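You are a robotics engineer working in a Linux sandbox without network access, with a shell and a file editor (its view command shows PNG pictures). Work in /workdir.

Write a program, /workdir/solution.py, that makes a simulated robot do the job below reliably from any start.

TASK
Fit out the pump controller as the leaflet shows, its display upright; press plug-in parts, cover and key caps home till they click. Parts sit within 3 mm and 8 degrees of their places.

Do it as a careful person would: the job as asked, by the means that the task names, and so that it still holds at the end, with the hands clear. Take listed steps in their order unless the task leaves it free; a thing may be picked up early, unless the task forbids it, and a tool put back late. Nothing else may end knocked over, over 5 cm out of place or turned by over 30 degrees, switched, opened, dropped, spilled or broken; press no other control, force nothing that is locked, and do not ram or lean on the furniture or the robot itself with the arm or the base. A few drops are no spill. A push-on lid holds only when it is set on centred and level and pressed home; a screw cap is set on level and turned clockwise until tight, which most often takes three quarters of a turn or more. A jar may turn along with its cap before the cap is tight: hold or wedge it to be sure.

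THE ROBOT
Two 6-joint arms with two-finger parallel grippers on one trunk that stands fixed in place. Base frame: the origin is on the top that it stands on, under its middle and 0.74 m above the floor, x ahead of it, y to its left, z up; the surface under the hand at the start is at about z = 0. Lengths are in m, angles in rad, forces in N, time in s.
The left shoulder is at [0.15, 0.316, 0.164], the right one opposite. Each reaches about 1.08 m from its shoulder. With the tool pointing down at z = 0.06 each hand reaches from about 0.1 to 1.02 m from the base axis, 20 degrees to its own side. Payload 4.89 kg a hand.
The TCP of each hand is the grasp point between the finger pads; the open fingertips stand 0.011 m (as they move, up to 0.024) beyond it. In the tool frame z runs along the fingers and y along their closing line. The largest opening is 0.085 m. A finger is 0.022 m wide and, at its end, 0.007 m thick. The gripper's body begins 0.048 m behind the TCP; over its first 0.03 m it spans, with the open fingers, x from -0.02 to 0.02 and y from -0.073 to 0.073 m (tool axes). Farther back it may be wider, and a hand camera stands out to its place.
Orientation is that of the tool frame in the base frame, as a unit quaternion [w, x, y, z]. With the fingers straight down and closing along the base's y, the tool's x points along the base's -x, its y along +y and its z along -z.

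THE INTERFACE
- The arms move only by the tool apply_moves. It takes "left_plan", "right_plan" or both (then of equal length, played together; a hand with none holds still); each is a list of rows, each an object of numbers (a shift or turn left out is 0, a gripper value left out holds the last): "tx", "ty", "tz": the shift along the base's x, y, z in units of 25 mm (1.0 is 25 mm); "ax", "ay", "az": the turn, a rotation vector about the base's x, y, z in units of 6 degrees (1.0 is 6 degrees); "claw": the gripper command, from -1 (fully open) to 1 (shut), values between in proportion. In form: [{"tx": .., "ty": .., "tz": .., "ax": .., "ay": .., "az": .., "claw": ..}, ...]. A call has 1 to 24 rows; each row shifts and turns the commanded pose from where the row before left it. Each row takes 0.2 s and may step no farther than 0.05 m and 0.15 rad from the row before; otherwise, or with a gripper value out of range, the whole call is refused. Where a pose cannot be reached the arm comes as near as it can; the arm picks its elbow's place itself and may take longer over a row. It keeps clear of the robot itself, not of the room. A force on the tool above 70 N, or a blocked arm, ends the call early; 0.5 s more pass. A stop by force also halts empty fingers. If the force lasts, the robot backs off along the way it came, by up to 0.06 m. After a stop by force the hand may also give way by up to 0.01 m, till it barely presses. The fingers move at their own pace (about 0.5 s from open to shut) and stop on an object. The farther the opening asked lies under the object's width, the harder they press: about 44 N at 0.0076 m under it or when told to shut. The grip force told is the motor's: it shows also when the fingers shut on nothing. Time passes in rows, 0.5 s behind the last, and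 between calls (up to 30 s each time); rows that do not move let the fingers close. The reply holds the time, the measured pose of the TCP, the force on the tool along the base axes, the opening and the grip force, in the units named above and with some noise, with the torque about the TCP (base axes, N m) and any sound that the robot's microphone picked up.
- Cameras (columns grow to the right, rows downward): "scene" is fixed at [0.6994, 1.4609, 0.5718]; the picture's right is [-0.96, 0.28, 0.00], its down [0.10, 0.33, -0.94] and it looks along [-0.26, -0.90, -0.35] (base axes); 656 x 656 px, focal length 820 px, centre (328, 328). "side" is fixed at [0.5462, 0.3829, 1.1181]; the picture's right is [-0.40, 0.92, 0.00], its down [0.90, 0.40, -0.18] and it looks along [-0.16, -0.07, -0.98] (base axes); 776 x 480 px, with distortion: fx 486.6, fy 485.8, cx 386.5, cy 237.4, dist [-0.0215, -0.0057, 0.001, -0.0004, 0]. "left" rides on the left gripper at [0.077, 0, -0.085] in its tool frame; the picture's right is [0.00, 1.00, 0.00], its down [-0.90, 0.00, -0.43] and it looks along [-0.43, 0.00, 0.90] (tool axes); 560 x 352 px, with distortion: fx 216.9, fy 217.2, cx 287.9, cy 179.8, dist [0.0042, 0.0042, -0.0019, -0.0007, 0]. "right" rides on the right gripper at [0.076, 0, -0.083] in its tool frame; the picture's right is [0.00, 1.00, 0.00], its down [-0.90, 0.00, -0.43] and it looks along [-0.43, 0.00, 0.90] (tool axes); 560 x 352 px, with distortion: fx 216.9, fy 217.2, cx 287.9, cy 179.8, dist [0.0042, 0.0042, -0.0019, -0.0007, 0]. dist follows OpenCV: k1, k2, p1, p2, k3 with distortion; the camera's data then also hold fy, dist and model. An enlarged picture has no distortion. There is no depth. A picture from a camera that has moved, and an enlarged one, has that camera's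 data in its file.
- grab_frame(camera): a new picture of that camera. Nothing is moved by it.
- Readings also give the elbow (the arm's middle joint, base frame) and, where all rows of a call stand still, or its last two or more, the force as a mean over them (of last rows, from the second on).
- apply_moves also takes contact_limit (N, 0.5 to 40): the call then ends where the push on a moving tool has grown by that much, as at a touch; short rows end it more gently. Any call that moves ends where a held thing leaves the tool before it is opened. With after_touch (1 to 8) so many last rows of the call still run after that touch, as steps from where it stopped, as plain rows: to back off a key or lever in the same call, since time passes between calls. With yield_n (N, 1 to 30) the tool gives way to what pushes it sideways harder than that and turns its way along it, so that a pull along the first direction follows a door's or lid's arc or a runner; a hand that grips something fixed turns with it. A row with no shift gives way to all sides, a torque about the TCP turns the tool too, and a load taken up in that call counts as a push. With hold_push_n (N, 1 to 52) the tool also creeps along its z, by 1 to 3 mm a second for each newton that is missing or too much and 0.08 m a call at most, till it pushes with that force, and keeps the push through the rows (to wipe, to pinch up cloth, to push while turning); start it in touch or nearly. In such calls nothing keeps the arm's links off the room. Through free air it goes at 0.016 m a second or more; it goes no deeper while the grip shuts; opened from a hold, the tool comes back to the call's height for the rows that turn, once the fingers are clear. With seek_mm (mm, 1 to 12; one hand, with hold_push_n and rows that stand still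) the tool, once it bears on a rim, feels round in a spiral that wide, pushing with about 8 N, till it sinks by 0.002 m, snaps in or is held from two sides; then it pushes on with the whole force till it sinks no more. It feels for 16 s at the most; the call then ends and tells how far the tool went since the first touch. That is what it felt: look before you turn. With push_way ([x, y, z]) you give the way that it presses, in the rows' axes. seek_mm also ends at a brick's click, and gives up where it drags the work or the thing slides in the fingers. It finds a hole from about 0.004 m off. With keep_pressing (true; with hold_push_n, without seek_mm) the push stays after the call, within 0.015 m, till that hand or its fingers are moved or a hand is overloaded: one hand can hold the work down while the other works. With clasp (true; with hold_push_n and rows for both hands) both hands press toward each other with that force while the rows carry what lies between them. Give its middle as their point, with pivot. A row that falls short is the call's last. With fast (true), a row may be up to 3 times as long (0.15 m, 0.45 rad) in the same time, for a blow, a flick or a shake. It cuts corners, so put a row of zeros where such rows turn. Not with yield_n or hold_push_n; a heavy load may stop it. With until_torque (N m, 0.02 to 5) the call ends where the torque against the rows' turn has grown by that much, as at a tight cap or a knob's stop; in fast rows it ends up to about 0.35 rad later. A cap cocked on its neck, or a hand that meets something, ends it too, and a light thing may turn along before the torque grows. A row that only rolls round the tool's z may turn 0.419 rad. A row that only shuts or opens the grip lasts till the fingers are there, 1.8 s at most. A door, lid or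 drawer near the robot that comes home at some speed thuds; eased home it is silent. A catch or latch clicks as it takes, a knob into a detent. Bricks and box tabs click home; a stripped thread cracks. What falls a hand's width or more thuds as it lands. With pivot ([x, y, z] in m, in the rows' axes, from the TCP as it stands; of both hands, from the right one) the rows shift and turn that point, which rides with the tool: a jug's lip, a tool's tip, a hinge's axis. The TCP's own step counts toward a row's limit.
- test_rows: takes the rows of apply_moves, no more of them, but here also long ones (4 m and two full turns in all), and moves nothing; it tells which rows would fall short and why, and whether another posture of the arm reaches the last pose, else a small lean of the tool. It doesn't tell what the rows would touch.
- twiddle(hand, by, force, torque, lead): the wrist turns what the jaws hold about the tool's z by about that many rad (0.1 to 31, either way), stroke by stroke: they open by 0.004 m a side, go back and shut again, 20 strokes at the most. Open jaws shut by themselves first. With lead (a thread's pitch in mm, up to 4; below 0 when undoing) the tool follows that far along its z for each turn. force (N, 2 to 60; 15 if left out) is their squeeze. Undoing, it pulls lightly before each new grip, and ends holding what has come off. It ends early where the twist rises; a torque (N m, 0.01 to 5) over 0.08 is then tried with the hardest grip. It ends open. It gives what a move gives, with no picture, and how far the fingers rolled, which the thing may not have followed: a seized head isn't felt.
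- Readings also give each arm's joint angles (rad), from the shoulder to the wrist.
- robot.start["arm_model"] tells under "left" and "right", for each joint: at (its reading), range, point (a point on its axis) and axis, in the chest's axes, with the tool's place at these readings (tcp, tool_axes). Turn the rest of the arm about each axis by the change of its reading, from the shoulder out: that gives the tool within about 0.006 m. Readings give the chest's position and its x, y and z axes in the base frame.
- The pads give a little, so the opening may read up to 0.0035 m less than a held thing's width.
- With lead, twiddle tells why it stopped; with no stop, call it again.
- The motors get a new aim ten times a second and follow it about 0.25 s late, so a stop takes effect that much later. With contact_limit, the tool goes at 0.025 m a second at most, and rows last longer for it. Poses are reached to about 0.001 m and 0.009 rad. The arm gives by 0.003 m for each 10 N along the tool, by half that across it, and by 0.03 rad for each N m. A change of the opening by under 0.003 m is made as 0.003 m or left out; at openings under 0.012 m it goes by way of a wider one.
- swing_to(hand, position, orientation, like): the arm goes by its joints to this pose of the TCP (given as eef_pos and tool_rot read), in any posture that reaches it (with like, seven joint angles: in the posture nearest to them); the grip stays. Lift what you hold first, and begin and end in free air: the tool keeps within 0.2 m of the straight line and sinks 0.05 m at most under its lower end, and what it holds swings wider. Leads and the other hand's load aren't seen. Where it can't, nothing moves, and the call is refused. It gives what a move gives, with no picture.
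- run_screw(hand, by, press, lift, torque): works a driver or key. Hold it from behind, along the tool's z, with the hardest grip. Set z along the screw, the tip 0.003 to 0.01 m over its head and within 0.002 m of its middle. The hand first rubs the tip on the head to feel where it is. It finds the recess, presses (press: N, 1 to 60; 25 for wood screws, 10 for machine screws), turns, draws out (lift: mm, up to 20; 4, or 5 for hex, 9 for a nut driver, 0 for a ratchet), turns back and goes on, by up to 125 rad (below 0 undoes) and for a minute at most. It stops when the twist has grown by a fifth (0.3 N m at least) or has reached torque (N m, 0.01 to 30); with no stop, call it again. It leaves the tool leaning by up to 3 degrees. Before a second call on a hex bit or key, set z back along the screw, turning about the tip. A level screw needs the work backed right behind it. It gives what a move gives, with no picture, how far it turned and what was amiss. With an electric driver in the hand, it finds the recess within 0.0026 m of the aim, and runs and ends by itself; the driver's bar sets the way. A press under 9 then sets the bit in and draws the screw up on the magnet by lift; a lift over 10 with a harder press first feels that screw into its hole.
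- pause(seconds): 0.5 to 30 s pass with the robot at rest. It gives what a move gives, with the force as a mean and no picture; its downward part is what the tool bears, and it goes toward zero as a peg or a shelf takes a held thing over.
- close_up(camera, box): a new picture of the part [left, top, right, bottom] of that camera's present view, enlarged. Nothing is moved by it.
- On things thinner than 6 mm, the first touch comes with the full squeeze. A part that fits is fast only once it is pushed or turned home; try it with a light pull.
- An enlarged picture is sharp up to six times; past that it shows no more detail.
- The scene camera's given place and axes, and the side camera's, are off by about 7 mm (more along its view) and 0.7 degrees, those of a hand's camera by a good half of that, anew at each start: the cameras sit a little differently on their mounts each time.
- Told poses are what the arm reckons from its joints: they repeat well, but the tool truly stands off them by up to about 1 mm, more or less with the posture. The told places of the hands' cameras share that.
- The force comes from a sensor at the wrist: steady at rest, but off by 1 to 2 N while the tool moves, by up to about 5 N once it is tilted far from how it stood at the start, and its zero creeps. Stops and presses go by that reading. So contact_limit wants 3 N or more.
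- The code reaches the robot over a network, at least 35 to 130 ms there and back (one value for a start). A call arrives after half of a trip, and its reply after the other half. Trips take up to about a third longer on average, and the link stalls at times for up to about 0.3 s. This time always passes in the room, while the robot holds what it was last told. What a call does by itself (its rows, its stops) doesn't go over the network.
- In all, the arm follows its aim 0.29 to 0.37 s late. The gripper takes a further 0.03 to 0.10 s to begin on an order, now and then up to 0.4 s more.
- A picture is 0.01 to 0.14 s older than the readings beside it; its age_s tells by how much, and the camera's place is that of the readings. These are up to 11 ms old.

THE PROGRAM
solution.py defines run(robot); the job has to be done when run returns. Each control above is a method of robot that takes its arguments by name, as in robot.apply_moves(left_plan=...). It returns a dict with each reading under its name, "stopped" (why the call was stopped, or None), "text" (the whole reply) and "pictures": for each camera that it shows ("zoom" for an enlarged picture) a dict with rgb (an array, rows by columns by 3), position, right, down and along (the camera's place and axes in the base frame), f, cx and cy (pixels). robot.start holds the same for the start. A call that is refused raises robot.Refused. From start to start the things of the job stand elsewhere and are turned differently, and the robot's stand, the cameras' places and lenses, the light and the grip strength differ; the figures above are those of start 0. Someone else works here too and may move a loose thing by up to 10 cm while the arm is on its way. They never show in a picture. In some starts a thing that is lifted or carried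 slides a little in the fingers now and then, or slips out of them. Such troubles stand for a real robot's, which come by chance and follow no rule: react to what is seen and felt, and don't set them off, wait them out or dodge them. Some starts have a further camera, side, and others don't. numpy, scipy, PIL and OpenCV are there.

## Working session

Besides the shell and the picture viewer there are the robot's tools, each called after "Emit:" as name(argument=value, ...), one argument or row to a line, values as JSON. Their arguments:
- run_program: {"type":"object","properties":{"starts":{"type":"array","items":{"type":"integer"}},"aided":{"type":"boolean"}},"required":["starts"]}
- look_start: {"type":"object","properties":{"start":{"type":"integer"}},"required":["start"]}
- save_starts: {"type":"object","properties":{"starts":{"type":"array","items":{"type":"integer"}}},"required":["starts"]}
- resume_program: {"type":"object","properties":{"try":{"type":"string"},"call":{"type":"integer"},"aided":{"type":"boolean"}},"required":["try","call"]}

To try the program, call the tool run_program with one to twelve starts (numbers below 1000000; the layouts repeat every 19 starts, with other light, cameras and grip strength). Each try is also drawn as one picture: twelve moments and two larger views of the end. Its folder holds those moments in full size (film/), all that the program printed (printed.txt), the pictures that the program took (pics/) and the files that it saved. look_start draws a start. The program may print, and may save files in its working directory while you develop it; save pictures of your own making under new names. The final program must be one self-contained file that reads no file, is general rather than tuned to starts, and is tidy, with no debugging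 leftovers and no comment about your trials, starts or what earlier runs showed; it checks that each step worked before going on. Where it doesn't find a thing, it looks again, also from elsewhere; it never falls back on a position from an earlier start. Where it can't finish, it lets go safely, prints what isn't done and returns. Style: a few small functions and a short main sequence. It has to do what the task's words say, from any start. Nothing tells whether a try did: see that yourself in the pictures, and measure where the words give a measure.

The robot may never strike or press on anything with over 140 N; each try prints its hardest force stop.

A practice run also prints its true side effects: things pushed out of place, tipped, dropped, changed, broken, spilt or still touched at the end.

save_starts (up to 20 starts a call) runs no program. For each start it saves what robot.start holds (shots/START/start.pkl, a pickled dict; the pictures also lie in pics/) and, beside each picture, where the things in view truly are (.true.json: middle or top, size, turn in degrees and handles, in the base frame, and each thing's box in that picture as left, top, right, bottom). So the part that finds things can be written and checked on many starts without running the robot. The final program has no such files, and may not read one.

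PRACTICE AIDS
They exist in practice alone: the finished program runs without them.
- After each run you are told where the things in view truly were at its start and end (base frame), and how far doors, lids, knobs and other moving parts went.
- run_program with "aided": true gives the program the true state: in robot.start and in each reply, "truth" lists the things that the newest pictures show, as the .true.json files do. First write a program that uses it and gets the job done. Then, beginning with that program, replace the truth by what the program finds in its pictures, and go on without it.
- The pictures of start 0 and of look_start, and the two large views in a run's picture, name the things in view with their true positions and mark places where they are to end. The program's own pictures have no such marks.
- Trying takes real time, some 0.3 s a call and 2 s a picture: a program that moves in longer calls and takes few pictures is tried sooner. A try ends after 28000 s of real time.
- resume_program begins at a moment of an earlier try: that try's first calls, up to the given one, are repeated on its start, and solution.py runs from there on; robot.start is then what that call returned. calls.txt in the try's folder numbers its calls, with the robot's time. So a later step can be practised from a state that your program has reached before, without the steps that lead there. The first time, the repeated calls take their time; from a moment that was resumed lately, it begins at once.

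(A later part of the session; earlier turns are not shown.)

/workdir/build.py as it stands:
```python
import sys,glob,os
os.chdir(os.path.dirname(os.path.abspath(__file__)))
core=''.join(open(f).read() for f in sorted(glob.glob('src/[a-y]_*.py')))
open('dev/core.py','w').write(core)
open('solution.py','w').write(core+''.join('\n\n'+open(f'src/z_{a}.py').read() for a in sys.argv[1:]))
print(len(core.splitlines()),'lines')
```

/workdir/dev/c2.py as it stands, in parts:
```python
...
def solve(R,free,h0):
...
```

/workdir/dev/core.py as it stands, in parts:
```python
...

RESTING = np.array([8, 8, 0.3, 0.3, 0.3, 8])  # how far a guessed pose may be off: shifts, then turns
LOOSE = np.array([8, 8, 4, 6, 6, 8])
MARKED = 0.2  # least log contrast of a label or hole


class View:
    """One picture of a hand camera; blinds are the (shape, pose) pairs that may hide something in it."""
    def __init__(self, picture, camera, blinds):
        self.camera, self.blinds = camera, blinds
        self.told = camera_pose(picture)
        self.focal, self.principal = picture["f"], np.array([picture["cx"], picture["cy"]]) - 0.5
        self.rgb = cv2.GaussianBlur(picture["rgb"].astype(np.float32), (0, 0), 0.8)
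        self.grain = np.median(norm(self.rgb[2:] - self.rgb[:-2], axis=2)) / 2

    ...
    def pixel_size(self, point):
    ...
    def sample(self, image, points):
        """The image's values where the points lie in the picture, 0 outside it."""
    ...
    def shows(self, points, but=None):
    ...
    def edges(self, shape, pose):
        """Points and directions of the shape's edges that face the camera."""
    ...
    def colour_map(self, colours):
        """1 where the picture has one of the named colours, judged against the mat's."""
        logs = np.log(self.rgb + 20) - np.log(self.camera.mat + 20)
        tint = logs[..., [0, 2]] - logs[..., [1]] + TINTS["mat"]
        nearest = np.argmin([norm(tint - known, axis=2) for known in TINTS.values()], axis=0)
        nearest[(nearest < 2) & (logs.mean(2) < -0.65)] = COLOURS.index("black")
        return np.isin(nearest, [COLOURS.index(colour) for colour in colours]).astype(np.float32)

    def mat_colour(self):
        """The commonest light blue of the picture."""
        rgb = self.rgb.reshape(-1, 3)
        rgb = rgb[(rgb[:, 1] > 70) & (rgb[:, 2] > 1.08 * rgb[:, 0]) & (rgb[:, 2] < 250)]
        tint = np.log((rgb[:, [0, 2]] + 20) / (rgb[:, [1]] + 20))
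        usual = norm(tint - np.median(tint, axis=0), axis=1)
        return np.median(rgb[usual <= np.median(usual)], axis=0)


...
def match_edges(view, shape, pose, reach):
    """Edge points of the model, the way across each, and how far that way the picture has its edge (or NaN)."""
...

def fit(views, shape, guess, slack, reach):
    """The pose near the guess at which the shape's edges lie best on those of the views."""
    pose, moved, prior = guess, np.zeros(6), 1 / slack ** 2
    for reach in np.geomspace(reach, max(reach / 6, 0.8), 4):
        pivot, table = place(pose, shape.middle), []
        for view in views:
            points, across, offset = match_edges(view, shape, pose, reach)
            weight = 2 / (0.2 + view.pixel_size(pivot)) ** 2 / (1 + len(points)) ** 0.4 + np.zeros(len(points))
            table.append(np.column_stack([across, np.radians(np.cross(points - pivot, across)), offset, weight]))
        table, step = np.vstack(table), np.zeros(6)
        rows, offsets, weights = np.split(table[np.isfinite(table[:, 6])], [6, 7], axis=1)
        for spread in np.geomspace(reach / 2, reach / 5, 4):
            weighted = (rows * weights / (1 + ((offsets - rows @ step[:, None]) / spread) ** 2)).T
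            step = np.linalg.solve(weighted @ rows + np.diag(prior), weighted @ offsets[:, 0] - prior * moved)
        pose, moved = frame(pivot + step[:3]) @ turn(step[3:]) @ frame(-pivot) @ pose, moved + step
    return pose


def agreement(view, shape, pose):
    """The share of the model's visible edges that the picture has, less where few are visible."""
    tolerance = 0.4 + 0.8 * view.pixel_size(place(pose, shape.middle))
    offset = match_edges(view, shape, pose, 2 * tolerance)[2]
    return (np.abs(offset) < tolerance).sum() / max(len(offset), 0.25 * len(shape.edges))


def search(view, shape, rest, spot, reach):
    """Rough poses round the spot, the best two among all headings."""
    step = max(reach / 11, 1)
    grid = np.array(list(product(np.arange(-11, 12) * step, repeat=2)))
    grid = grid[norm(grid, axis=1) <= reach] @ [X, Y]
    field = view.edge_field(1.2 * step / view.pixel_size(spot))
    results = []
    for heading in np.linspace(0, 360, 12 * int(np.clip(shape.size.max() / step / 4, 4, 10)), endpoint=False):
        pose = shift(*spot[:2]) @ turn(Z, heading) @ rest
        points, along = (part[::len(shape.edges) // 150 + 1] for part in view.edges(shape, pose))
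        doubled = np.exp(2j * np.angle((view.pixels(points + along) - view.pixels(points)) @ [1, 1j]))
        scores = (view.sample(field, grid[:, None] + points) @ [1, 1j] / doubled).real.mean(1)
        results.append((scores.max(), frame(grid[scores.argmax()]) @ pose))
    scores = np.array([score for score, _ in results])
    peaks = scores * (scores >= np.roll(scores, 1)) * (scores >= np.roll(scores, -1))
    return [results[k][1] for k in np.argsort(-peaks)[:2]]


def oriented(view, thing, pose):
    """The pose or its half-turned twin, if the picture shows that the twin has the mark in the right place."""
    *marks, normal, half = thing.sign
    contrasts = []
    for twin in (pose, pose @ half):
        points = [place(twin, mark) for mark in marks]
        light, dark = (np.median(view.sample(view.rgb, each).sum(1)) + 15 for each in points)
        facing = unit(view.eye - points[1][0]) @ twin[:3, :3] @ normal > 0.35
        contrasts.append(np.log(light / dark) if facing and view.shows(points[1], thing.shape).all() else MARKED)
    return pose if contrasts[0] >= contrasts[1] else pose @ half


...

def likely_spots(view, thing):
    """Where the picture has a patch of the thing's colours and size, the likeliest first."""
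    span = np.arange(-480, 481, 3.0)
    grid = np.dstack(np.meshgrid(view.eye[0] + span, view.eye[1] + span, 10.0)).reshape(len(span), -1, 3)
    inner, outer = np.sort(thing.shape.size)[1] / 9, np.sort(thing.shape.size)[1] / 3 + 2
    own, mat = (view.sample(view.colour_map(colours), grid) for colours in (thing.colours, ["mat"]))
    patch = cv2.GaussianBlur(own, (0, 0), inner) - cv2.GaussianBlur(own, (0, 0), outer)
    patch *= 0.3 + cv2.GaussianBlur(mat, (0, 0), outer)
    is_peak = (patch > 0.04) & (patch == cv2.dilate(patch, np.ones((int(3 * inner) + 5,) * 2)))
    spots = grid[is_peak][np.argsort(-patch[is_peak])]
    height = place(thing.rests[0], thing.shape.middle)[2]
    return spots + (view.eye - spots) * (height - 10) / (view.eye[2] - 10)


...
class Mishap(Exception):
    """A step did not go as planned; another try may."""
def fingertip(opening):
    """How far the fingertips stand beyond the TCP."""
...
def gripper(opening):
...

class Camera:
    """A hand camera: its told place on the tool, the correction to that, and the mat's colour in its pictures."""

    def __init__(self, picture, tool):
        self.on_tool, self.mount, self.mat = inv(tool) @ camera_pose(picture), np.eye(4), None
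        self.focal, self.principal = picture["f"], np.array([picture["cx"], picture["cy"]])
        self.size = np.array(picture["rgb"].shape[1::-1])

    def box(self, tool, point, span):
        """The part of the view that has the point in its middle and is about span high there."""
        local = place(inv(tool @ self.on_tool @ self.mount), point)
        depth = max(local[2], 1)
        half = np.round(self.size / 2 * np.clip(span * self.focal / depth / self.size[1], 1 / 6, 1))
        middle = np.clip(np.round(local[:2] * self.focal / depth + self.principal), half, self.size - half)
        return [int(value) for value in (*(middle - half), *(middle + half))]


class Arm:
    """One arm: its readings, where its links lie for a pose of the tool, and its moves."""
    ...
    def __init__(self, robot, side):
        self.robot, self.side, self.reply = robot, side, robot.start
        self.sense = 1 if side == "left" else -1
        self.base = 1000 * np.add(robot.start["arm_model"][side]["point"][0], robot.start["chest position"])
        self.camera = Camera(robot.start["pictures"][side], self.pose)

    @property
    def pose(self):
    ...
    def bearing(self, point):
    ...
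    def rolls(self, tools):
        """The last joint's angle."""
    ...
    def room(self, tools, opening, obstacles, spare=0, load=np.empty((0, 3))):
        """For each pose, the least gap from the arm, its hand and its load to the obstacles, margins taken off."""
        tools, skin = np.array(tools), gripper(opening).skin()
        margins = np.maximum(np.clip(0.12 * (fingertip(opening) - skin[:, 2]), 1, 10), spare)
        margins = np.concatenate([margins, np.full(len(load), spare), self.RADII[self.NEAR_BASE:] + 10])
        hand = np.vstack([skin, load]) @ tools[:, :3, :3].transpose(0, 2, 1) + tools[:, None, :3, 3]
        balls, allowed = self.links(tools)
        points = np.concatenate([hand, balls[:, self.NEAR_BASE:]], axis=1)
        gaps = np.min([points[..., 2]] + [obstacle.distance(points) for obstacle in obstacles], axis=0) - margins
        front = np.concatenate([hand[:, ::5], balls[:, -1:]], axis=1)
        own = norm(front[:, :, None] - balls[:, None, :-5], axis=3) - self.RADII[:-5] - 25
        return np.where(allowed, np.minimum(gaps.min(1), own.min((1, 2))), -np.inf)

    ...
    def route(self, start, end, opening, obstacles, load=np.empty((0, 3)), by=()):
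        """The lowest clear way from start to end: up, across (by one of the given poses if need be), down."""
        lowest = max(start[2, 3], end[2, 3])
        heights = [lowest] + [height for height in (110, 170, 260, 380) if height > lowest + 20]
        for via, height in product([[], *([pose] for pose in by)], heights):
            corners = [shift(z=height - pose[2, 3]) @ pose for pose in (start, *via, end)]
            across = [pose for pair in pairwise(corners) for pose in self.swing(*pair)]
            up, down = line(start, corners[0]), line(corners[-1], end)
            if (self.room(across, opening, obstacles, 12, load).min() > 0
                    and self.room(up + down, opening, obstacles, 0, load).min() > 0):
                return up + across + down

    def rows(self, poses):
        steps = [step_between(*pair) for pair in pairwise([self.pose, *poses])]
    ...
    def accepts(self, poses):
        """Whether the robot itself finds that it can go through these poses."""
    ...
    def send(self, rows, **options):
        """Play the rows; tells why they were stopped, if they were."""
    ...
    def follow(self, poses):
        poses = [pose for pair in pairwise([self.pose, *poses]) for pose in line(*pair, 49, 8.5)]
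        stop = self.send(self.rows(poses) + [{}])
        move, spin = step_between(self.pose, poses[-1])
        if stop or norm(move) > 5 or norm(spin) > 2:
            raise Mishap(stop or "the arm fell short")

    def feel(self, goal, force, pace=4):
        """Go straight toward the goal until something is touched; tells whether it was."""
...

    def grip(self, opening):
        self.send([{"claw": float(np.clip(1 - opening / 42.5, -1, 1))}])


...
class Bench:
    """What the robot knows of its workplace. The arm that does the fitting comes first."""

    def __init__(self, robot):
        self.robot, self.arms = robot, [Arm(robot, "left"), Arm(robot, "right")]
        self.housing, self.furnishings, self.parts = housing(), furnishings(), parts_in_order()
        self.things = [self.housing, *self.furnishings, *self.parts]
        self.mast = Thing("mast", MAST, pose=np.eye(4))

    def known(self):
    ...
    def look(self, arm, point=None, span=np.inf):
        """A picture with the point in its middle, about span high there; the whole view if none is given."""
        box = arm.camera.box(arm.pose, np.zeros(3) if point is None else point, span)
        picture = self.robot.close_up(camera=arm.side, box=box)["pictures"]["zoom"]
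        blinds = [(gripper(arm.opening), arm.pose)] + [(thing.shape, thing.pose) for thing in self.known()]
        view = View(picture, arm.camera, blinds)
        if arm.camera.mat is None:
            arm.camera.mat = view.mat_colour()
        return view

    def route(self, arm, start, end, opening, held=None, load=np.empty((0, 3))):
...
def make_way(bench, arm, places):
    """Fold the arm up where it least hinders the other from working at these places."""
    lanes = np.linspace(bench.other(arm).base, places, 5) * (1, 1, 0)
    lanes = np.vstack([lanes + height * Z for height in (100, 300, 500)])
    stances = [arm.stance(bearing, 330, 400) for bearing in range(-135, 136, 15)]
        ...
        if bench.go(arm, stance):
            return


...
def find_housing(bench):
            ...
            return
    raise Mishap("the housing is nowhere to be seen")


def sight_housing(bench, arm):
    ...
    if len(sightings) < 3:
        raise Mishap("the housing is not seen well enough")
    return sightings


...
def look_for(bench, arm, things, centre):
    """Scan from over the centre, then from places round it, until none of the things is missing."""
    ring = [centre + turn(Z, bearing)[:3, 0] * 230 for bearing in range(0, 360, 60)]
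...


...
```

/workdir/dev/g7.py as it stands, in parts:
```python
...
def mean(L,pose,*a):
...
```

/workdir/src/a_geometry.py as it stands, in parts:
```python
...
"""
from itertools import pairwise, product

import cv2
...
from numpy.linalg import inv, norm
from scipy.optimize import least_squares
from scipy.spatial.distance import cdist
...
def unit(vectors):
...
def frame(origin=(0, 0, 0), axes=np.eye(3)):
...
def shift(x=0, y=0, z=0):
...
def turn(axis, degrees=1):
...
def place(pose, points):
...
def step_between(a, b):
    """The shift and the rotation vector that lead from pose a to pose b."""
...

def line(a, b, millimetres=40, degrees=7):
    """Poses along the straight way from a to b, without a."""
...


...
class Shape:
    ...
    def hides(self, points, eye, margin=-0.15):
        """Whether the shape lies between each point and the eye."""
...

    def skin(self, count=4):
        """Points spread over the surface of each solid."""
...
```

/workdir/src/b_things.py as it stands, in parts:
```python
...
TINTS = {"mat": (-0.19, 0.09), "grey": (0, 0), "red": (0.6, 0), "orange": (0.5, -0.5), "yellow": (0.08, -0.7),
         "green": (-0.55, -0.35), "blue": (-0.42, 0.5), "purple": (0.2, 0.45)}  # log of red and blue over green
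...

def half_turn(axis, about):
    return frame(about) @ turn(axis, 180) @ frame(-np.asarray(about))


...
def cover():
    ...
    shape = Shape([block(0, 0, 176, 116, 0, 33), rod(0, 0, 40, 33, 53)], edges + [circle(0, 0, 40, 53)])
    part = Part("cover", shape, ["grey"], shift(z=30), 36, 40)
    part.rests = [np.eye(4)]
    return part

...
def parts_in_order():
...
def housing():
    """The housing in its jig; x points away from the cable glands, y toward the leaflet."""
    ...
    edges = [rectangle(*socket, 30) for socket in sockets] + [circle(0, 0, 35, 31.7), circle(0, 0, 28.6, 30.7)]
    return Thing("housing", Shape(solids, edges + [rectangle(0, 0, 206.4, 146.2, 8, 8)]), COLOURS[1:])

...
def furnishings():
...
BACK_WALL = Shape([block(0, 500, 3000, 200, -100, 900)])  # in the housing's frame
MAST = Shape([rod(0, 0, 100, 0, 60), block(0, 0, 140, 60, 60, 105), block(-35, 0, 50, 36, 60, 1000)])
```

```bash
cd /workdir && python3 - <<'E'
p='src/a_geometry.py'; s=open(p).read()
s=s.replace("from itertools import pairwise, product\n","from collections import namedtuple\nfrom functools import cache\nfrom itertools import pairwise, product\n")
s=s.replace("from scipy.optimize","from scipy.linalg import block_diag\nfrom scipy.optimize")
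a=s.index("    def skin(self")
s=s[:a]+'''    def skin(self, spacing):
        """Points spread over the surface of each solid."""
        found = []
        for centre, half, is_round in zip(self.centres, self.halves, self.is_round):
            cube = np.array(list(product(*(np.linspace(-1, 1, int(2 * size / spacing) + 2) for size in half))))
            cube = cube[np.abs(cube).max(1) == 1]
            if is_round:
                cube[:, :2] /= np.maximum(norm(cube[:, :2], axis=1, keepdims=True), 1)
            found.append(centre + half * cube)
        return np.vstack(found)
'''
s=s.replace('''def line(a, b,''','''def is_near(a, b, millimetres, degrees):
    move, spin = step_between(a, b)
    return norm(move) < millimetres and norm(spin) < degrees


def levelled(pose):
    """The pose upright on the bench, with its place and heading kept."""
    return shift(*pose[:2, 3]) @ turn(Z, np.degrees(np.arctan2(pose[1, 0], pose[0, 0])))


def line(a, b,''')
open(p,'w').write(s)

p='src/b_things.py'; s=open(p).read()
a=s.index('TINTS = '); b=s.index('def half_turn')
s=s[:a]+'''TINTS = {"mat": (-0.19, 0.09), "grey": (-0.04, 0.02), "black": (-0.04, 0.02), "red": (0.6, 0), "orange": (0.5, -0.5),
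         "yellow": (0.08, -0.7), "green": (-0.55, -0.35), "blue": (-0.42, 0.5), "purple": (0.2, 0.45)}  # log R/G, log B/G
SHADES = {"mat": (-0.8, 9), "grey": (-0.6, 9), "black": (-9, -0.45)}  # log brightness, the mat's being 0


class Thing:
    """Anything on the bench. Its frame stands in the middle of its foot, z up; pose is None until it is seen."""

    def __init__(self, name, shape, colours=(), pose=None):
        self.name, self.shape, self.colours, self.pose = name, shape, colours, pose
        self.rests, self.seat, self.sign = [np.eye(4)], np.eye(4), None
        self.span = 1.8 * shape.size.max() + 30  # height of a picture that shows it well

    def distance(self, points):
        return self.shape.distance(place(inv(self.pose), points))

    def centre(self):
        return place(self.pose, self.shape.middle)


class Part(Thing):
    """A thing to be fitted.

    seat: its pose in the housing. hold: how far over its foot the fingertips reach when it is pressed in.
    jaw: its width there. sign: what tells it from its half-turned twin, as light points and dark points of
    one face, that face's normal, and the half turn. rests: how it may lie, the upright way first.
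    turns: the headings from which it can be taken from above. twins: those that leave it the same.
    """

    def __init__(self, name, shape, colours, seat, hold, jaw, sign=None, is_round=False):
        super().__init__(name, shape, colours)
        self.seat, self.hold, self.jaw, self.sign, self.is_fitted = seat, hold, jaw, sign, False
        self.rests = [self.resting(up) for up in ((Z, X, -Z) if is_round else (Z, X, -X, Y, -Y, -Z))]
        self.turns = [turn(Z, heading) for heading in range(0, 360, 15 if is_round else 180)]
        self.twins = self.turns if is_round or not sign else self.turns[:1]

    def resting(self, up):
        """Its pose on the bench, over the origin, with that axis of its own upward."""
        side = np.roll(np.abs(up), 1)
        pose = frame(axes=[side, np.cross(up, side), up])
        return shift(*(Z * (self.shape.size @ np.abs(up)) / 2 - place(pose, self.shape.middle))) @ pose

    def nearest_rest(self, pose):
        return max((rest @ twin for rest in self.rests for twin in self.twins), key=lambda rest: rest[2, :3] @ pose[2, :3])


'''+s[b:]
s=s.replace('''    part = Part("cover", shape, ["grey"], shift(z=30), 36, 40)
    part.rests = [np.eye(4)]
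''','''    part = Part("cover", shape, ["grey"], shift(z=30), 36, 40, is_round=True)
    part.rests = part.twins = [np.eye(4)]
''')
s=s.replace("COLOURS[1:])",'[*TINTS][1:])')
open(p,'w').write(s)

p='src/c_vision.py'; s=open(p).read()
a=s.index('RESTING = '); b=s.index('MARKED')
s=s[:a]+'''RESTING = np.array([8, 8, 0.3, 0.3, 0.3, 8])  # how far a guessed pose may be off: shifts, then turns
LEVEL = np.array([8, 8, 8, 0.7, 0.7, 8])
LOOSE = np.array([8, 8, 4, 6, 6, 8])
HELD = np.array([2, 0.5, 2, 1, 8, 1.5])  # in the tool's axes
'''+s[b:]
a=s.index("        nearest = np.argmin"); b=s.index("    def mat_colour")
s=s[:a]+'''        misses = {colour: norm(tint - known, axis=2) for colour, known in TINTS.items()}
        least, shade = np.min(list(misses.values()), axis=0), logs.mean(2)
        found = [(misses[colour] == least) & (np.clip(shade, *SHADES.get(colour, (-9, 9))) == shade) for colour in colours]
        return np.any(found, axis=0).astype(np.float32)

'''+s[b:]
s=s.replace("(rgb[:, 2] > 1.08 * rgb[:, 0])","(rgb[:, 2] > 1.03 * rgb[:, 0])")
s=s.replace('''def fit(views, shape, guess, slack, reach):''','''def fit(views, shape, guess, slack, reach, axes=np.eye(3)):''')
s=s.replace("pose, moved, prior = guess, np.zeros(6), 1 / slack ** 2","axes = block_diag(axes, axes)\n    pose, moved, prior = guess, np.zeros(6), axes / slack ** 2 @ axes.T")
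s=s.replace("weighted @ rows + np.diag(prior), weighted @ offsets[:, 0] - prior * moved)","weighted @ rows + prior, weighted @ offsets[:, 0] - prior @ moved)")
a=s.index("def agreement"); b=s.index("def search")
s=s[:a]+'''def agreement(view, shape, pose, least=0.6):
    """The share of the model's visible edges that the picture has; less if under the least share is visible."""
    tolerance = 0.4 + 0.8 * view.pixel_size(place(pose, shape.middle))
    offset = match_edges(view, shape, pose, 2 * tolerance)[2]
    return (np.abs(offset) < tolerance).sum() / max(len(offset), least * len(view.edges(shape, pose)[0]))


'''+s[b:]
a=s.index("def oriented"); b=s.index("def likely_spots")
s=s[:a]+'''def oriented(views, thing, pose):
    """The pose or its half-turned twin, if the pictures show that the twin has the mark in the right place."""
    if not thing.sign:
        return pose
    *marks, normal, half = thing.sign
    evidence = 0
    for view, (twin, side) in product(views, [(pose, 1), (pose @ half, -1)]):
        points = [place(twin, mark) for mark in marks]
        if unit(view.eye - points[1][0]) @ twin[:3, :3] @ normal > 0.35 and view.shows(points[1], thing.shape).all():
            light, dark = (np.median(view.sample(view.rgb, each).sum(1)) + 15 for each in points)
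            evidence += side * (np.log(light / dark) - MARKED)
    return pose if evidence >= 0 else pose @ half


def colour_share(view, thing, pose):
    """How much of the thing's visible surface has its colours; in the shade, grey looks like the mat."""
    shape = thing.shape
    skin = shape.skin(shape.size.max() / 7)
    skin = skin[~shape.hides(skin, place(inv(pose), view.eye))]
    points = place(pose, shape.middle + 0.85 * (skin - shape.middle))
    return view.sample(view.colour_map(thing.colours + ["mat"] * ("grey" in thing.colours)), points).mean()


def isolation(view, shape, pose):
    """How much of the picture just round the shape is bare mat, known things left aside."""
    points, along = view.edges(shape, pose)
    across = 2.5 * unit(np.cross(points - view.eye, along))
    beside = np.vstack([points + across, points - across])
    beyond = beside + 150 * unit(beside - view.eye)
    is_free = view.shows(beyond, shape) & ~shape.hides(place(inv(pose), beyond), place(inv(pose), view.eye), 1.5)
    return (view.sample(view.colour_map(["mat"]), beside) @ is_free + 3) / (is_free.sum() + 3)


def likeness(view, thing, pose):
    """From 0 to 1, how well the picture shows the thing at that pose."""
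    score = agreement(view, thing.shape, pose)
    if isinstance(thing, Part) and score > 0.5:
        score *= min(isolation(view, thing.shape, pose) + 0.2, 1) * min(colour_share(view, thing, pose) + 0.45, 1)
    return score


def recognise(view, thing, spot, reach, rests, slack):
    """The thing's likeliest pose near the spot, and how alike it is to the picture."""
    poses = [oriented([view], thing, fit([view], thing.shape, guess, slack, max(reach / 6, 2.5)))
             for rest in rests for guess in search(view, thing.shape, rest, spot, reach)]
    return max(((pose, likeness(view, thing, pose)) for pose in poses), key=lambda found: found[1])


'''+s[b:]
s=s.replace("    height = place(thing.rests[0], thing.shape.middle)[2]\n","    height = place(thing.rests[0], thing.shape.middle)[2] * 0.7\n")
open(p,'w').write(s)

p='src/d_arm.py'; s=open(p).read()
s=s.replace('''class Camera:''','''@cache
def gripper_skin(opening):
    return gripper(opening).skin(15)


class Camera:''')
s=s.replace("np.array(tools), gripper(opening).skin()","np.array(tools), gripper_skin(round(opening))")
s=s.replace("        self.camera = Camera(robot.start[\"pictures\"][side], self.pose)\n","        self.camera = Camera(robot.start[\"pictures\"][side], self.pose)\n        self.held = None  # pose of the part in the fingers, in the tool's frame\n")
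s=s.replace('''            if (self.room(across, opening, obstacles, 12, load).min() > 0
                    and self.room(up + down, opening, obstacles, 0, load).min() > 0):
                return up + across + down
''','''            if (self.room(across, opening, obstacles, 12, load).min() > 0
                    and self.room(down, opening, obstacles, 0, load).min() > 0
                    and self.room(up, opening, obstacles, 0, load).min() > squeezed):
                return up + across + down
''').replace('''        lowest = max(start[2, 3], end[2, 3])
''','''        if self.room([end], opening, obstacles, 0, load)[0] <= 0:
            return None
        lowest, squeezed = max(start[2, 3], end[2, 3]), min(self.room([start], opening, obstacles, 0, load)[0] - 1, 0)
''').replace("for height in (110, 170, 260, 380)","for height in (80, 120, 170, 260, 380)")
s=s.replace('''        move, spin = step_between(self.pose, poses[-1])
        if stop or norm(move) > 5 or norm(spin) > 2:
''','''        if stop or not is_near(self.pose, poses[-1], 5, 2):
''')
s=s.replace('''    def grip(self''','''    def press(self, force, **options):
        """Push along the fingers with that force; tells whether something clicked."""
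        self.send([{}] * 10, hold_push_n=force, **options)
        return self.heard_click()

    def heard_click(self):
        return any(sound in str(self.reply.get("heard")) for sound in ("snap", "click"))

    def grip(self''')
open(p,'w').write(s)
E
cat > src/e_bench.py <<'E'


# ---------------------------------------------------------------- finding things

OPEN = 85
SURE = 0.75  # likeness at which a thing counts as seen


class Bench:
    """What the robot knows of its workplace. The arm that does the fitting comes first."""

    def __init__(self, robot):
        self.robot, self.arms = robot, [Arm(robot, "left"), Arm(robot, "right")]
        self.housing, self.furnishings, self.parts = housing(), furnishings(), parts_in_order()
        self.things = [self.housing, *self.furnishings, *self.parts]
        self.mast = Thing("mast", MAST, pose=np.eye(4))

    def known(self, but=None):
        return [self.mast] + [thing for thing in self.things if thing.pose is not None and thing is not but]

    def other(self, arm):
        return self.arms[1 - self.arms.index(arm)]

    def obstacles(self, arm, but=None):
        wall = [] if self.housing.pose is None else [Thing("wall", BACK_WALL, pose=self.housing.pose)]
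        return self.known(but) + wall + [self.other(arm)]

    def landmark(self):
        """What shows where the housing is: itself, or its cover once that is on."""
        return next((part for part in self.parts if part.name == "cover" and part.is_fitted), self.housing)

    def put_housing(self, pose):
        for thing in [self.housing] + [part for part in self.parts if part.is_fitted]:
            thing.pose = levelled(pose) @ thing.seat

    def look(self, arm, point=None, span=np.inf):
        """A picture with the point in its middle, about span high there; the whole view if none is given."""
        box = arm.camera.box(arm.pose, np.zeros(3) if point is None else point, span)
        picture = self.robot.close_up(camera=arm.side, box=box)["pictures"]["zoom"]
        blinds = [(gripper(arm.opening), arm.pose)] + [(thing.shape, thing.pose) for thing in self.known()]
        view = View(picture, arm.camera, blinds)
        if arm.camera.mat is None:
            arm.camera.mat = view.mat_colour()
        return view

    def way(self, arm, goal, opening, part=None):
        """A clear way to the goal that the robot accepts, if there is one; part is what the hand carries."""
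        load = place(arm.held, part.shape.skin(part.shape.size.max() / 8)) if part else np.empty((0, 3))
        by = [arm.stance(arm.bearing(pose[:3, 3]), 420, 0) for pose in (arm.pose, goal)]
        way = arm.route(arm.pose, goal, opening, self.obstacles(arm, part), load, by)
        return way if way and arm.accepts(way) else None

    def go(self, arm, goal, part=None):
        """Bring the hand to the goal, if there is a clear way; tells whether there was."""
        way = self.way(arm, goal, arm.opening, part)
        if way:
            arm.follow(way)
        return bool(way)


def make_way(bench, arm, places):
    """Fold the arm up where it least hinders the other from working at these places."""
    lanes = np.linspace(bench.other(arm).base, places, 5) * (1, 1, 0)
    lanes = np.vstack([lanes + height * Z for height in (100, 300, 500)])
    stances = [arm.stance(bearing, 330, 400) for bearing in range(-135, 136, 15)]
    stances = [tool for tool in stances if arm.room([tool], OPEN, bench.obstacles(arm), 60)[0] > 0]
    for stance in sorted(stances, key=lambda tool: np.exp(-arm.distance(lanes, tool) / 80).sum()):
        if bench.go(arm, stance):
            return


def ring(centre, radius, count):
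    return [centre + radius * turn(Z, 360 * k / count)[:3, 0] for k in range(count)]


def lookouts(arm, point, distance):
    """Four poses over the point, or as near as the arm comes, with the wrist rolled by quarter turns."""
    stance = arm.stance(arm.bearing(point), np.clip(norm((point - arm.base)[:2]), 300, 800), point[2] + distance)
    poses = [stance @ turn(Z, roll - 15 * arm.sense) for roll in (-135, -45, 45, 135)]
    return sorted(poses, key=lambda pose: abs(np.diff(arm.rolls(np.array([arm.pose, pose])))[0]))


def on_top(bench, view, spots):
    """Where the lines of sight to these spots come down on the housing, a holder or the cover."""
    rays = np.linspace(view.eye, spots, 200, axis=1)
    supports = [thing for thing in bench.known() if 100 < thing.shape.size.max() < 300]
    is_close = np.min([thing.distance(rays) for thing in supports], axis=0) < 4
    return rays[np.arange(len(rays)), is_close.argmax(1)][is_close.any(1)]


def identify(bench, arm, things, spot, level, rests, slack):
    """Give its pose to the one of these things that is seen at the spot, if any is."""
    view = bench.look(arm, spot, max(thing.span for thing in things))
    found = [(*recognise(view, thing, spot, thing.span / 6, [shift(z=level) @ rest for rest in thing.rests[:rests]], slack),
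              thing) for thing in things]
    pose, score, thing = max(found, key=lambda each: each[1])
    if score > SURE:
        thing.pose = pose


def scan(bench, arm, things, rests=2, slack=RESTING, raised=False):
    """Look for those of the things that are missing, from where the hand is; raised, on top of others too."""
    wide = bench.look(arm)
    for thing in sorted((thing for thing in things if thing.pose is None), key=lambda thing: -thing.shape.size.prod()):
        wide.blinds[1:] = [(known.shape, known.pose) for known in bench.known()]
        spots = likely_spots(wide, thing) if thing.pose is None else np.empty((0, 3))
        is_bare = wide.shows(spots)
        places = [(spot, 0) for spot in spots[is_bare][:4]]
        places += [(spot, spot[2] - 6) for spot in on_top(bench, wide, spots[~is_bare])[:4]] if raised else []
        for spot, level in places:
            rivals = [other for other in things if other.pose is None and set(other.colours) & set(thing.colours)
                      and 0.5 < other.span / thing.span < 2]
            if thing.pose is None:
                identify(bench, arm, rivals, spot, level, rests, slack)


def look_for(bench, arm, things, centre, stops=16, **options):
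    """Scan from over the centre, then from places round it, until none of the things is missing."""
    centre = centre * (1, 1, 0)
    stands = lookouts(arm, centre, 300)
    stands += [lookouts(arm, point, 300)[k] for k in (0, 2) for point in ring(centre, 230, 6)]
    for stand in stands[:stops]:
        if any(thing.pose is None for thing in things) and bench.go(arm, stand):
            scan(bench, arm, things, **options)


def find_housing(bench):
    for arm in bench.arms:
        arm.follow(line(arm.pose, shift(z=400 - arm.pose[2, 3]) @ arm.pose))
        bench.go(arm, arm.stance(arm.bearing(arm.pose[:3, 3]), 360, 400))
    for roll, arm in product((0, 90, -90), bench.arms):
        if bench.go(arm, arm.stance(arm.bearing(arm.pose[:3, 3]), 360, 400) @ turn(Z, roll)):
            scan(bench, arm, [bench.housing], slack=LEVEL)
        if bench.housing.pose is not None:
            return bench.put_housing(bench.housing.pose)
    raise Mishap("the housing is nowhere to be seen")


def solve_mount(told, seen):
    """The camera's mount with which the housing's poses in the camera, at these told poses of it, agree best."""
    corners = np.array(list(product((-50, 50), (-35, 35), [30])))

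    def misfit(guess):
        cameras = told @ frame(guess[:3]) @ turn(guess[3:6])
        points = np.array([place(pose, corners) for pose in cameras @ seen])
        errors = points - place(levelled(told[0] @ seen[0]) @ shift(*guess[6:8]) @ turn(Z, guess[8]), corners)
        sight = unit(points - cameras[:, None, :3, 3])
        errors -= 0.7 * sight * (errors * sight).sum(2, keepdims=True)
        return np.append(errors, guess[:6] * np.repeat([0.08, 0.8], 3))

    best = least_squares(misfit, np.zeros(9), loss="soft_l1", f_scale=0.4).x
    return frame(best[:3]) @ turn(best[3:6])


def calibrate(bench, arm):
    """Correct the hand camera's mount, so that the housing is seen in one place from near and far on all sides."""
    mark, told, seen = bench.landmark(), [], []
    for distance, aside in ((190, 70), (65, 0)):
        for k, stand in enumerate(lookouts(arm, mark.centre(), distance)):
            if not bench.go(arm, stand @ shift(y=aside * (-1) ** k)):
                continue
            view = bench.look(arm, mark.centre(), 190)
            pose, score = recognise(view, mark, mark.centre(), 25, [mark.seat], LEVEL)
            if score > SURE:
                told.append(view.told)
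                seen.append(inv(view.pose) @ fit([view], mark.shape, pose, LEVEL, 1.5) @ inv(mark.seat))
                arm.camera.mount = solve_mount(np.array(told), np.array(seen))
                bench.put_housing(view.pose @ seen[-1])
    if len(seen) < 3:
        raise Mishap("the housing is not seen well enough")
    arm.camera.mat, arm.camera.is_calibrated = bench.look(arm).mat_colour(), True


def survey(bench):
    """Find the housing, give the work to the nearer arm, and find all that lies about."""
    find_housing(bench)
    centre = bench.housing.centre()
    bench.arms.sort(key=lambda arm: norm(arm.base - centre))
    make_way(bench, bench.arms[1], ring(centre, 350, 12))
    calibrate(bench, bench.arms[0])
    look_for(bench, bench.arms[0], bench.furnishings, centre)
    look_for(bench, bench.arms[0], bench.parts, centre, stops=10)


def meeting_point(views, points):
    """Where the views' lines of sight through these points come nearest to each other."""
    sights = [unit(point - view.eye) for view, point in zip(views, points)]
    squeezes = [np.eye(3) - 0.999 * np.outer(sight, sight) for sight in sights]
    return np.linalg.solve(sum(squeezes), sum(squeeze @ point for squeeze, point in zip(squeezes, points)))


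def close_views(bench, arm, part):
    """Up to two near pictures of the part's place from different sides."""
    views, centre = [], part.centre()
    for stand in (pose @ shift(x=25) for height in (60, 140, 260) for pose in lookouts(arm, centre, height)):
        eye = (stand @ arm.camera.on_tool)[:3, 3]
        if len(views) < 2 and all(norm((eye - view.eye)[:2]) > 80 for view in views) and bench.go(arm, stand):
            view = bench.look(arm, centre, part.span)
            views += [view] * int(view.shows(view.edges(part.shape, part.pose)[0], part.shape).mean() > 0.5)
    return views


def locate(bench, arm, part):
    """Measure the part's pose from close by; tells whether it is still about where it was."""
    views, centre, shape = close_views(bench, arm, part), part.centre(), part.shape
    if len(views) < 2:
        return True
    found = [recognise(view, part, centre, part.span / 6, [shift(*-centre[:2]) @ part.pose], LOOSE) for view in views]
    middle = meeting_point(views, [place(pose, shape.middle) for pose, _ in found])
    guesses = [frame(middle - place(pose, shape.middle)) @ pose for pose, _ in found]
    poses = [oriented(views, part, fit(views, shape, guess, LOOSE, 3)) for guess in guesses]
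    scores = [np.mean([likeness(view, part, pose) for view in views]) for pose in poses]
    pose = poses[np.argmax(scores)]
    rest = part.nearest_rest(pose)
    flat = levelled(pose @ inv(rest)) @ rest
    part.pose = flat if is_near(flat @ frame(shape.middle), pose @ frame(shape.middle), 2.5, 5) else pose
    return max(scores) > SURE - 0.05
E
sed -i 's/        self.focal, self.principal = picture\["f"\], np.array(\[picture\["cx"\], picture\["cy"\]\])$/&\n        self.is_calibrated = False/' src/d_arm.py
cat > src/f_job.py <<'E'


# ---------------------------------------------------------------- choosing grips and places

BACK = 45  # how far behind its grip the hand stops for a last look
LIFT = 25
STEEPEST = 56  # how far the hand may lean

Grip = namedtuple("Grip", "hand width opening")  # hand: the tool's pose in the part's frame


def grip_at(tips, closing, pointing, width, gap):
    axes = np.column_stack([np.cross(closing, pointing), closing, pointing])
    return Grip(frame(tips - fingertip(width) * pointing, axes), width, width + gap)


def top_grips(part, gap):
    """The grips by which the part is pressed in, if it stands on its foot."""
    return [grip_at(part.hold * Z, heading[:3, 0], -Z, part.jaw, gap) for heading in part.turns if part.pose[2, 2] > 0.9]


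def side_grips(part, rest, gap, aside):
    """The grips by which the part can be taken as it lies and put down in that rest, the least leaning first."""
    shape, ups = part.shape, np.array([part.pose[2, :3], rest[2, :3]])
    across = [heading[:3, k] for heading in part.twins for k in (1, 0)] + [Z]
    for lean, closing, side in product((10, 0, -10, 20, -20, 35, -35), across, (1, -1)):
        width = shape.size[0] if len(part.twins) > 2 and closing[2] == 0 else shape.size @ np.abs(closing)
        down = -ups.sum(0) + closing * (ups.sum(0) @ closing)
        if np.abs(ups @ closing).max() > 0.2 or norm(down) < 1 or width + gap > OPEN:
            continue
        pointing = turn(side * closing, lean)[:3, :3] @ unit(down)
        tips = shape.middle + 5 * pointing + aside * np.cross(closing, pointing)
        for up, pose in zip(ups, (part.nearest_rest(part.pose), rest)):
            tips = tips + up * max(2 + 11 * norm(np.cross(up, pointing)) - place(pose, tips)[2], 0)
        if (-ups @ pointing).min() > np.cos(np.radians(STEEPEST)):
            yield grip_at(tips, side * closing, pointing, width, gap)


def hand_room(bench, arm, part, tool, opening, back=BACK):
    """The least gap round the hand at that pose and on its way in along the fingers."""
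    tools = [tool @ shift(z=-distance) for distance in np.linspace(0, back, 4)] + [shift(z=LIFT) @ tool]
    return arm.room(tools, opening, bench.obstacles(arm, part)).min()


def can_take(bench, arm, part, grip):
    tool = part.pose @ grip.hand
    return (hand_room(bench, arm, part, tool, grip.opening) > 0
            and bench.way(arm, tool @ shift(z=-BACK), grip.opening) is not None)


def wrist_strain(arm, tool):
    return abs(arm.rolls(tool[None])[0]) / 180


def seating_plan(bench, arm, part):
    """A grip from above and the seated pose to go with it, with the most room for the fingers at the seat."""
    options = {}
    for gap in (12, 5):
        for grip, twin in product(top_grips(part, gap), part.twins):
            at_seat = (part.seat @ twin @ grip.hand).round(3)
            key = (at_seat + 0.0).tobytes()
            if key not in options:
                options[key] = hand_room(bench, arm, part, bench.housing.pose @ at_seat, part.jaw + 5), []
            options[key][1].append((grip, part.seat @ twin))
    for room, plans in sorted(options.values(), key=lambda option: -min(option[0], 3)):
        plans.sort(key=lambda plan: wrist_strain(arm, part.pose @ plan[0].hand) - plan[0].opening)
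        for grip, seat in plans if room > -1 else ():
            if can_take(bench, arm, part, grip):
                return grip, seat
    return None


def carrying_plan(bench, arm, part):
    """A grip and the rest in which the part is put down with it; upright if that can be."""
    lying = [rest @ twin for rest in part.rests[1:-1] for twin in part.twins]
    for rests in ([part.rests[0]], lying):
        for (gap, aside), rest in product([(12, 0), (5, 0), (5, 6), (5, -6)], rests):
            grips = top_grips(part, gap) if rest is part.rests[0] and not aside else []
            for grip in (*grips, *side_grips(part, rest, gap, aside)):
                if can_take(bench, arm, part, grip):
                    return grip, rest
    return None


def free_places(bench, arm, part, rest):
    """Poses of the held part on bare mat where the fitting arm can get at it, the handiest first."""
    fitter, centre = bench.arms[0], bench.housing.centre() * (1, 1, 0)
    spots = np.array([spot for radius in range(130, 400, 30) for spot in ring(centre, radius, 36)])
    gaps = np.min([thing.distance(spots + 5 * Z) for thing in bench.obstacles(arm, part)], axis=0)
    gaps -= norm(part.shape.size) / 2
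    reach = norm((spots - fitter.base)[:, :2], axis=1)
    costs = norm(spots - centre, axis=1) + norm(spots - arm.pose[:3, 3], axis=1) / 2 - 3 * np.minimum(gaps, 60)
    costs += np.random.default_rng().uniform(0, 30, len(spots))
    usable = (gaps > 20) & (reach > 330) & (reach < 720) & (spots[:, 0] > 100)
    for spot in spots[usable][np.argsort(costs[usable])][:60]:
        if fitter.room([fitter.stance(fitter.bearing(spot), norm((spot - fitter.base)[:2]), 80)], OPEN, bench.known(part)) > 0:
            poses = [frame(spot) @ turn(Z, heading) @ rest for heading in range(0, 360, 30)]
            yield from sorted(poses, key=lambda pose: wrist_strain(arm, pose @ inv(arm.held)))


# ---------------------------------------------------------------- handling parts

def take(bench, arm, part, grip):
    """Check the part from just behind the grip, close the fingers on it and lift it."""
    arm.grip(grip.opening)
    if not bench.go(arm, part.pose @ grip.hand @ shift(z=-BACK)):
        raise Mishap("there is no clear way to it")
    view = bench.look(arm, part.centre(), part.span)
    seen = fit([view], part.shape, part.pose, RESTING / (3, 3, 1, 1, 1, 2), 3)
    part.pose = oriented([view], part, seen)
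    if part.pose is not seen or agreement(view, part.shape, seen, 0.3) < 0.6:
        raise Mishap("it does not lie as expected")
    tool = part.pose @ grip.hand
    arm.follow([tool @ shift(z=10 - BACK)])
    if arm.feel(tool, 5):
        raise Mishap("the fingers met something")
    arm.grip(0)
    if abs(arm.opening - grip.width) > 3.5:
        arm.grip(grip.opening)
        raise Mishap("the fingers missed it")
    arm.held = inv(arm.pose) @ part.pose
    arm.held[1, 3] -= place(arm.held, part.shape.middle)[1]
    arm.follow([shift(z=LIFT) @ arm.pose])


def check_hold(bench, arm, part):
    """Measure how the part sits in the fingers; tells whether it was seen there."""
    part.pose = arm.pose @ arm.held
    if arm.opening < 4:
        raise Mishap("it has slipped out")
    view = bench.look(arm, part.centre(), part.span)
    for slid, turned in product((0, 5), (0, 15, -15)):
        tips = arm.pose @ shift(z=fingertip(arm.opening) - 4)
        guess = shift(z=-slid) @ tips @ turn(Y, turned) @ inv(tips) @ part.pose
        pose = fit([view], part.shape, guess, HELD, 3, arm.pose[:3, :3])
        if agreement(view, part.shape, pose, 0.2) > 0.7:
            part.pose, arm.held = pose, inv(arm.pose) @ pose
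            return True
    return False


def let_go(arm, part, gap):
    part.pose, arm.held = arm.pose @ arm.held, None
    arm.grip(arm.opening + gap)
    arm.follow([arm.pose @ shift(z=-BACK)])


def put_down(bench, arm, part, rest):
    """Set the held part down by feel on a free place."""
    for pose in free_places(bench, arm, part, rest):
        tool = pose @ inv(arm.held)
        if hand_room(bench, arm, part, shift(z=2) @ tool, arm.opening + 30) > 0 and bench.go(arm, shift(z=LIFT) @ tool, part):
            break
    else:
        raise Mishap("there is no room to put it down")
    check_hold(bench, arm, part)
    tool = pose @ inv(arm.held)
    arm.follow([shift(z=LIFT - 5) @ tool])
    if arm.feel(shift(z=9) @ tool, 4) or not arm.feel(shift(z=-6) @ tool, 3, pace=1):
        raise Mishap("it did not come down on the mat")
    let_go(arm, part, 12)


def measure_housing(bench, arm):
    """Bring the housing's pose up to date, since it has play in its jig."""
    mark = bench.landmark()
    view = bench.look(arm, mark.centre(), 170)
    bench.put_housing(fit([view], mark.shape, mark.pose, np.array([1, 1, 0.3, 0.1, 0.1, 0.5]), 2) @ inv(mark.seat))


def entry_height(bench, part, seat):
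    """How far over its seat the part is clear of the housing and all that is in it."""
    skin = place(bench.housing.pose @ seat, part.shape.skin(part.shape.size.max() / 15))
    return next(rise for rise in range(100)
                if min(thing.distance(skin + rise * Z).min() for thing in bench.known(part)) > 0.5)


def standing_proud(bench, arm, part, seat):
    """How far the picture shows the part over its seat; None if it is not in its socket."""
    measure_housing(bench, arm)
    part.pose = bench.housing.pose @ seat
    view = bench.look(arm, part.centre(), part.span)
    poses = [fit([view], part.shape, shift(z=rise) @ part.pose, np.array([0.15, 0.15, 3, 0.5, 0.5, 0.5]), 2) for rise in (0, 4, 8)]
    pose = max(poses, key=lambda pose: agreement(view, part.shape, pose, 0.2))
    return pose[2, 3] - seat[2, 3] if agreement(view, part.shape, pose, 0.2) > 0.6 else None


def press_in(bench, arm, part, seat):
    """Carry the held part over its seat, line it up, feel it in and press until it clicks."""
    entry = entry_height(bench, part, seat)
    if not bench.go(arm, shift(z=entry + 14) @ bench.housing.pose @ seat @ inv(arm.held), part):
        raise Mishap("there is no clear way to its seat")
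    gripped = arm.held
    if not check_hold(bench, arm, part) or not is_near(gripped, arm.held, 4, 6):
        raise Mishap("it has slid in the fingers")
    measure_housing(bench, arm)
    tool = bench.housing.pose @ seat @ inv(arm.held)
    for rise in (6, 2):
        arm.follow([shift(z=entry + rise) @ tool])
    arm.feel(tool, 5, pace=2)
    clicked = arm.heard_click() or arm.press(30, seek_mm=3) or arm.press(45)
    let_go(arm, part, 5)
    proud = standing_proud(bench, arm, part, seat)
    if not clicked:
        raise Mishap("it did not click")
    part.is_fitted = True


# ---------------------------------------------------------------- the job

def take_over(bench, arm, places):
    """Get this arm ready to work at these places, with the other out of its way."""
    make_way(bench, bench.other(arm), places)
    if not arm.camera.is_calibrated:
        calibrate(bench, arm)


def find(bench, part):
    """Measure where the part is; if it is not where it was, search near there, then everywhere with both hands."""
    fitter, helper = bench.arms
    centre = bench.housing.centre()
    last = centre if part.pose is None else part.centre()
    if part.pose is not None and locate(bench, fitter, part):
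        return
    alike = [other for other in bench.parts if not other.is_fitted and set(other.colours) & set(part.colours)]
    for arm, things, place_to_look, stops in [(fitter, [part], last, 4), (fitter, alike, centre, 16), (helper, alike, centre, 16)]:
        for thing in things:
            thing.pose = None
        if arm is helper:
            take_over(bench, helper, ring(centre, 350, 12))
        look_for(bench, arm, things, place_to_look, stops, rests=6, slack=LOOSE, raised=True)
        if arm is helper:
            take_over(bench, fitter, ring(centre, 350, 12))
        if part.pose is not None and locate(bench, fitter, part):
            return
    part.pose = None
    raise Mishap("it is nowhere to be seen")


def move_over(bench, part):
    """Put the part down on a free place, upright if that can be; the second arm fetches what the first cannot."""
    arm = bench.arms[0]
    plan = carrying_plan(bench, arm, part)
    if not plan:
        arm = bench.arms[1]
        take_over(bench, arm, [part.centre(), bench.housing.centre()])
        plan = locate(bench, arm, part) and carrying_plan(bench, arm, part)
    if not plan:
        raise Mishap("neither hand can get at it")
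    take(bench, arm, part, plan[0])
    put_down(bench, arm, part, plan[1])
    if arm is not bench.arms[0]:
        take_over(bench, bench.arms[0], ring(bench.housing.centre(), 350, 12))
        find(bench, part)


def free_hands(bench, part):
    """After a mishap: back off, put down what is still held, and give the room back to the fitting arm."""
    for arm in bench.arms:
        if arm.held is not None and arm.opening < 4:
            part.pose, arm.held = arm.pose @ arm.held, None
        if arm.held is None and arm.pose[2, 3] < 130:
            arm.follow([arm.pose @ shift(z=-BACK)])
        elif arm.held is not None:
            arm.follow([shift(z=LIFT) @ arm.pose])
            check_hold(bench, arm, part)
            put_down(bench, arm, part, part.nearest_rest(part.pose))
    take_over(bench, bench.arms[0], ring(bench.housing.centre(), 350, 12))


def fit_part(bench, part):
    arm = bench.arms[0]
    find(bench, part)
    for _ in range(4):
        plan = seating_plan(bench, arm, part)
        if plan:
            take(bench, arm, part, plan[0])
            return press_in(bench, arm, part, plan[1])
        move_over(bench, part)
    raise Mishap("it cannot be taken from above")


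def persist(bench, part, tries=8):
    """Fit the part, beginning afresh after each mishap."""
    for count in range(tries):
        try:
            if count:
                free_hands(bench, part)
            return fit_part(bench, part)
        except Mishap as mishap:
            print(f"{part.name}: {mishap}")
    free_hands(bench, part)
    raise Mishap(f"the {part.name} could not be fitted")


def run(robot):
    bench = Bench(robot)
    try:
        survey(bench)
        for part in bench.parts:
            persist(bench, part)
    except Mishap as mishap:
        print(f"Stopped: {mishap}. Not done: {', '.join(part.name for part in bench.parts if not part.is_fitted)}.")
E
python3 build.py && python3 -c "
import sys; sys.path.insert(0,'dev'); import core"; python3 -m pyflakes dev/core.py 2>/dev/null | head
```

```text
1257 lines
```

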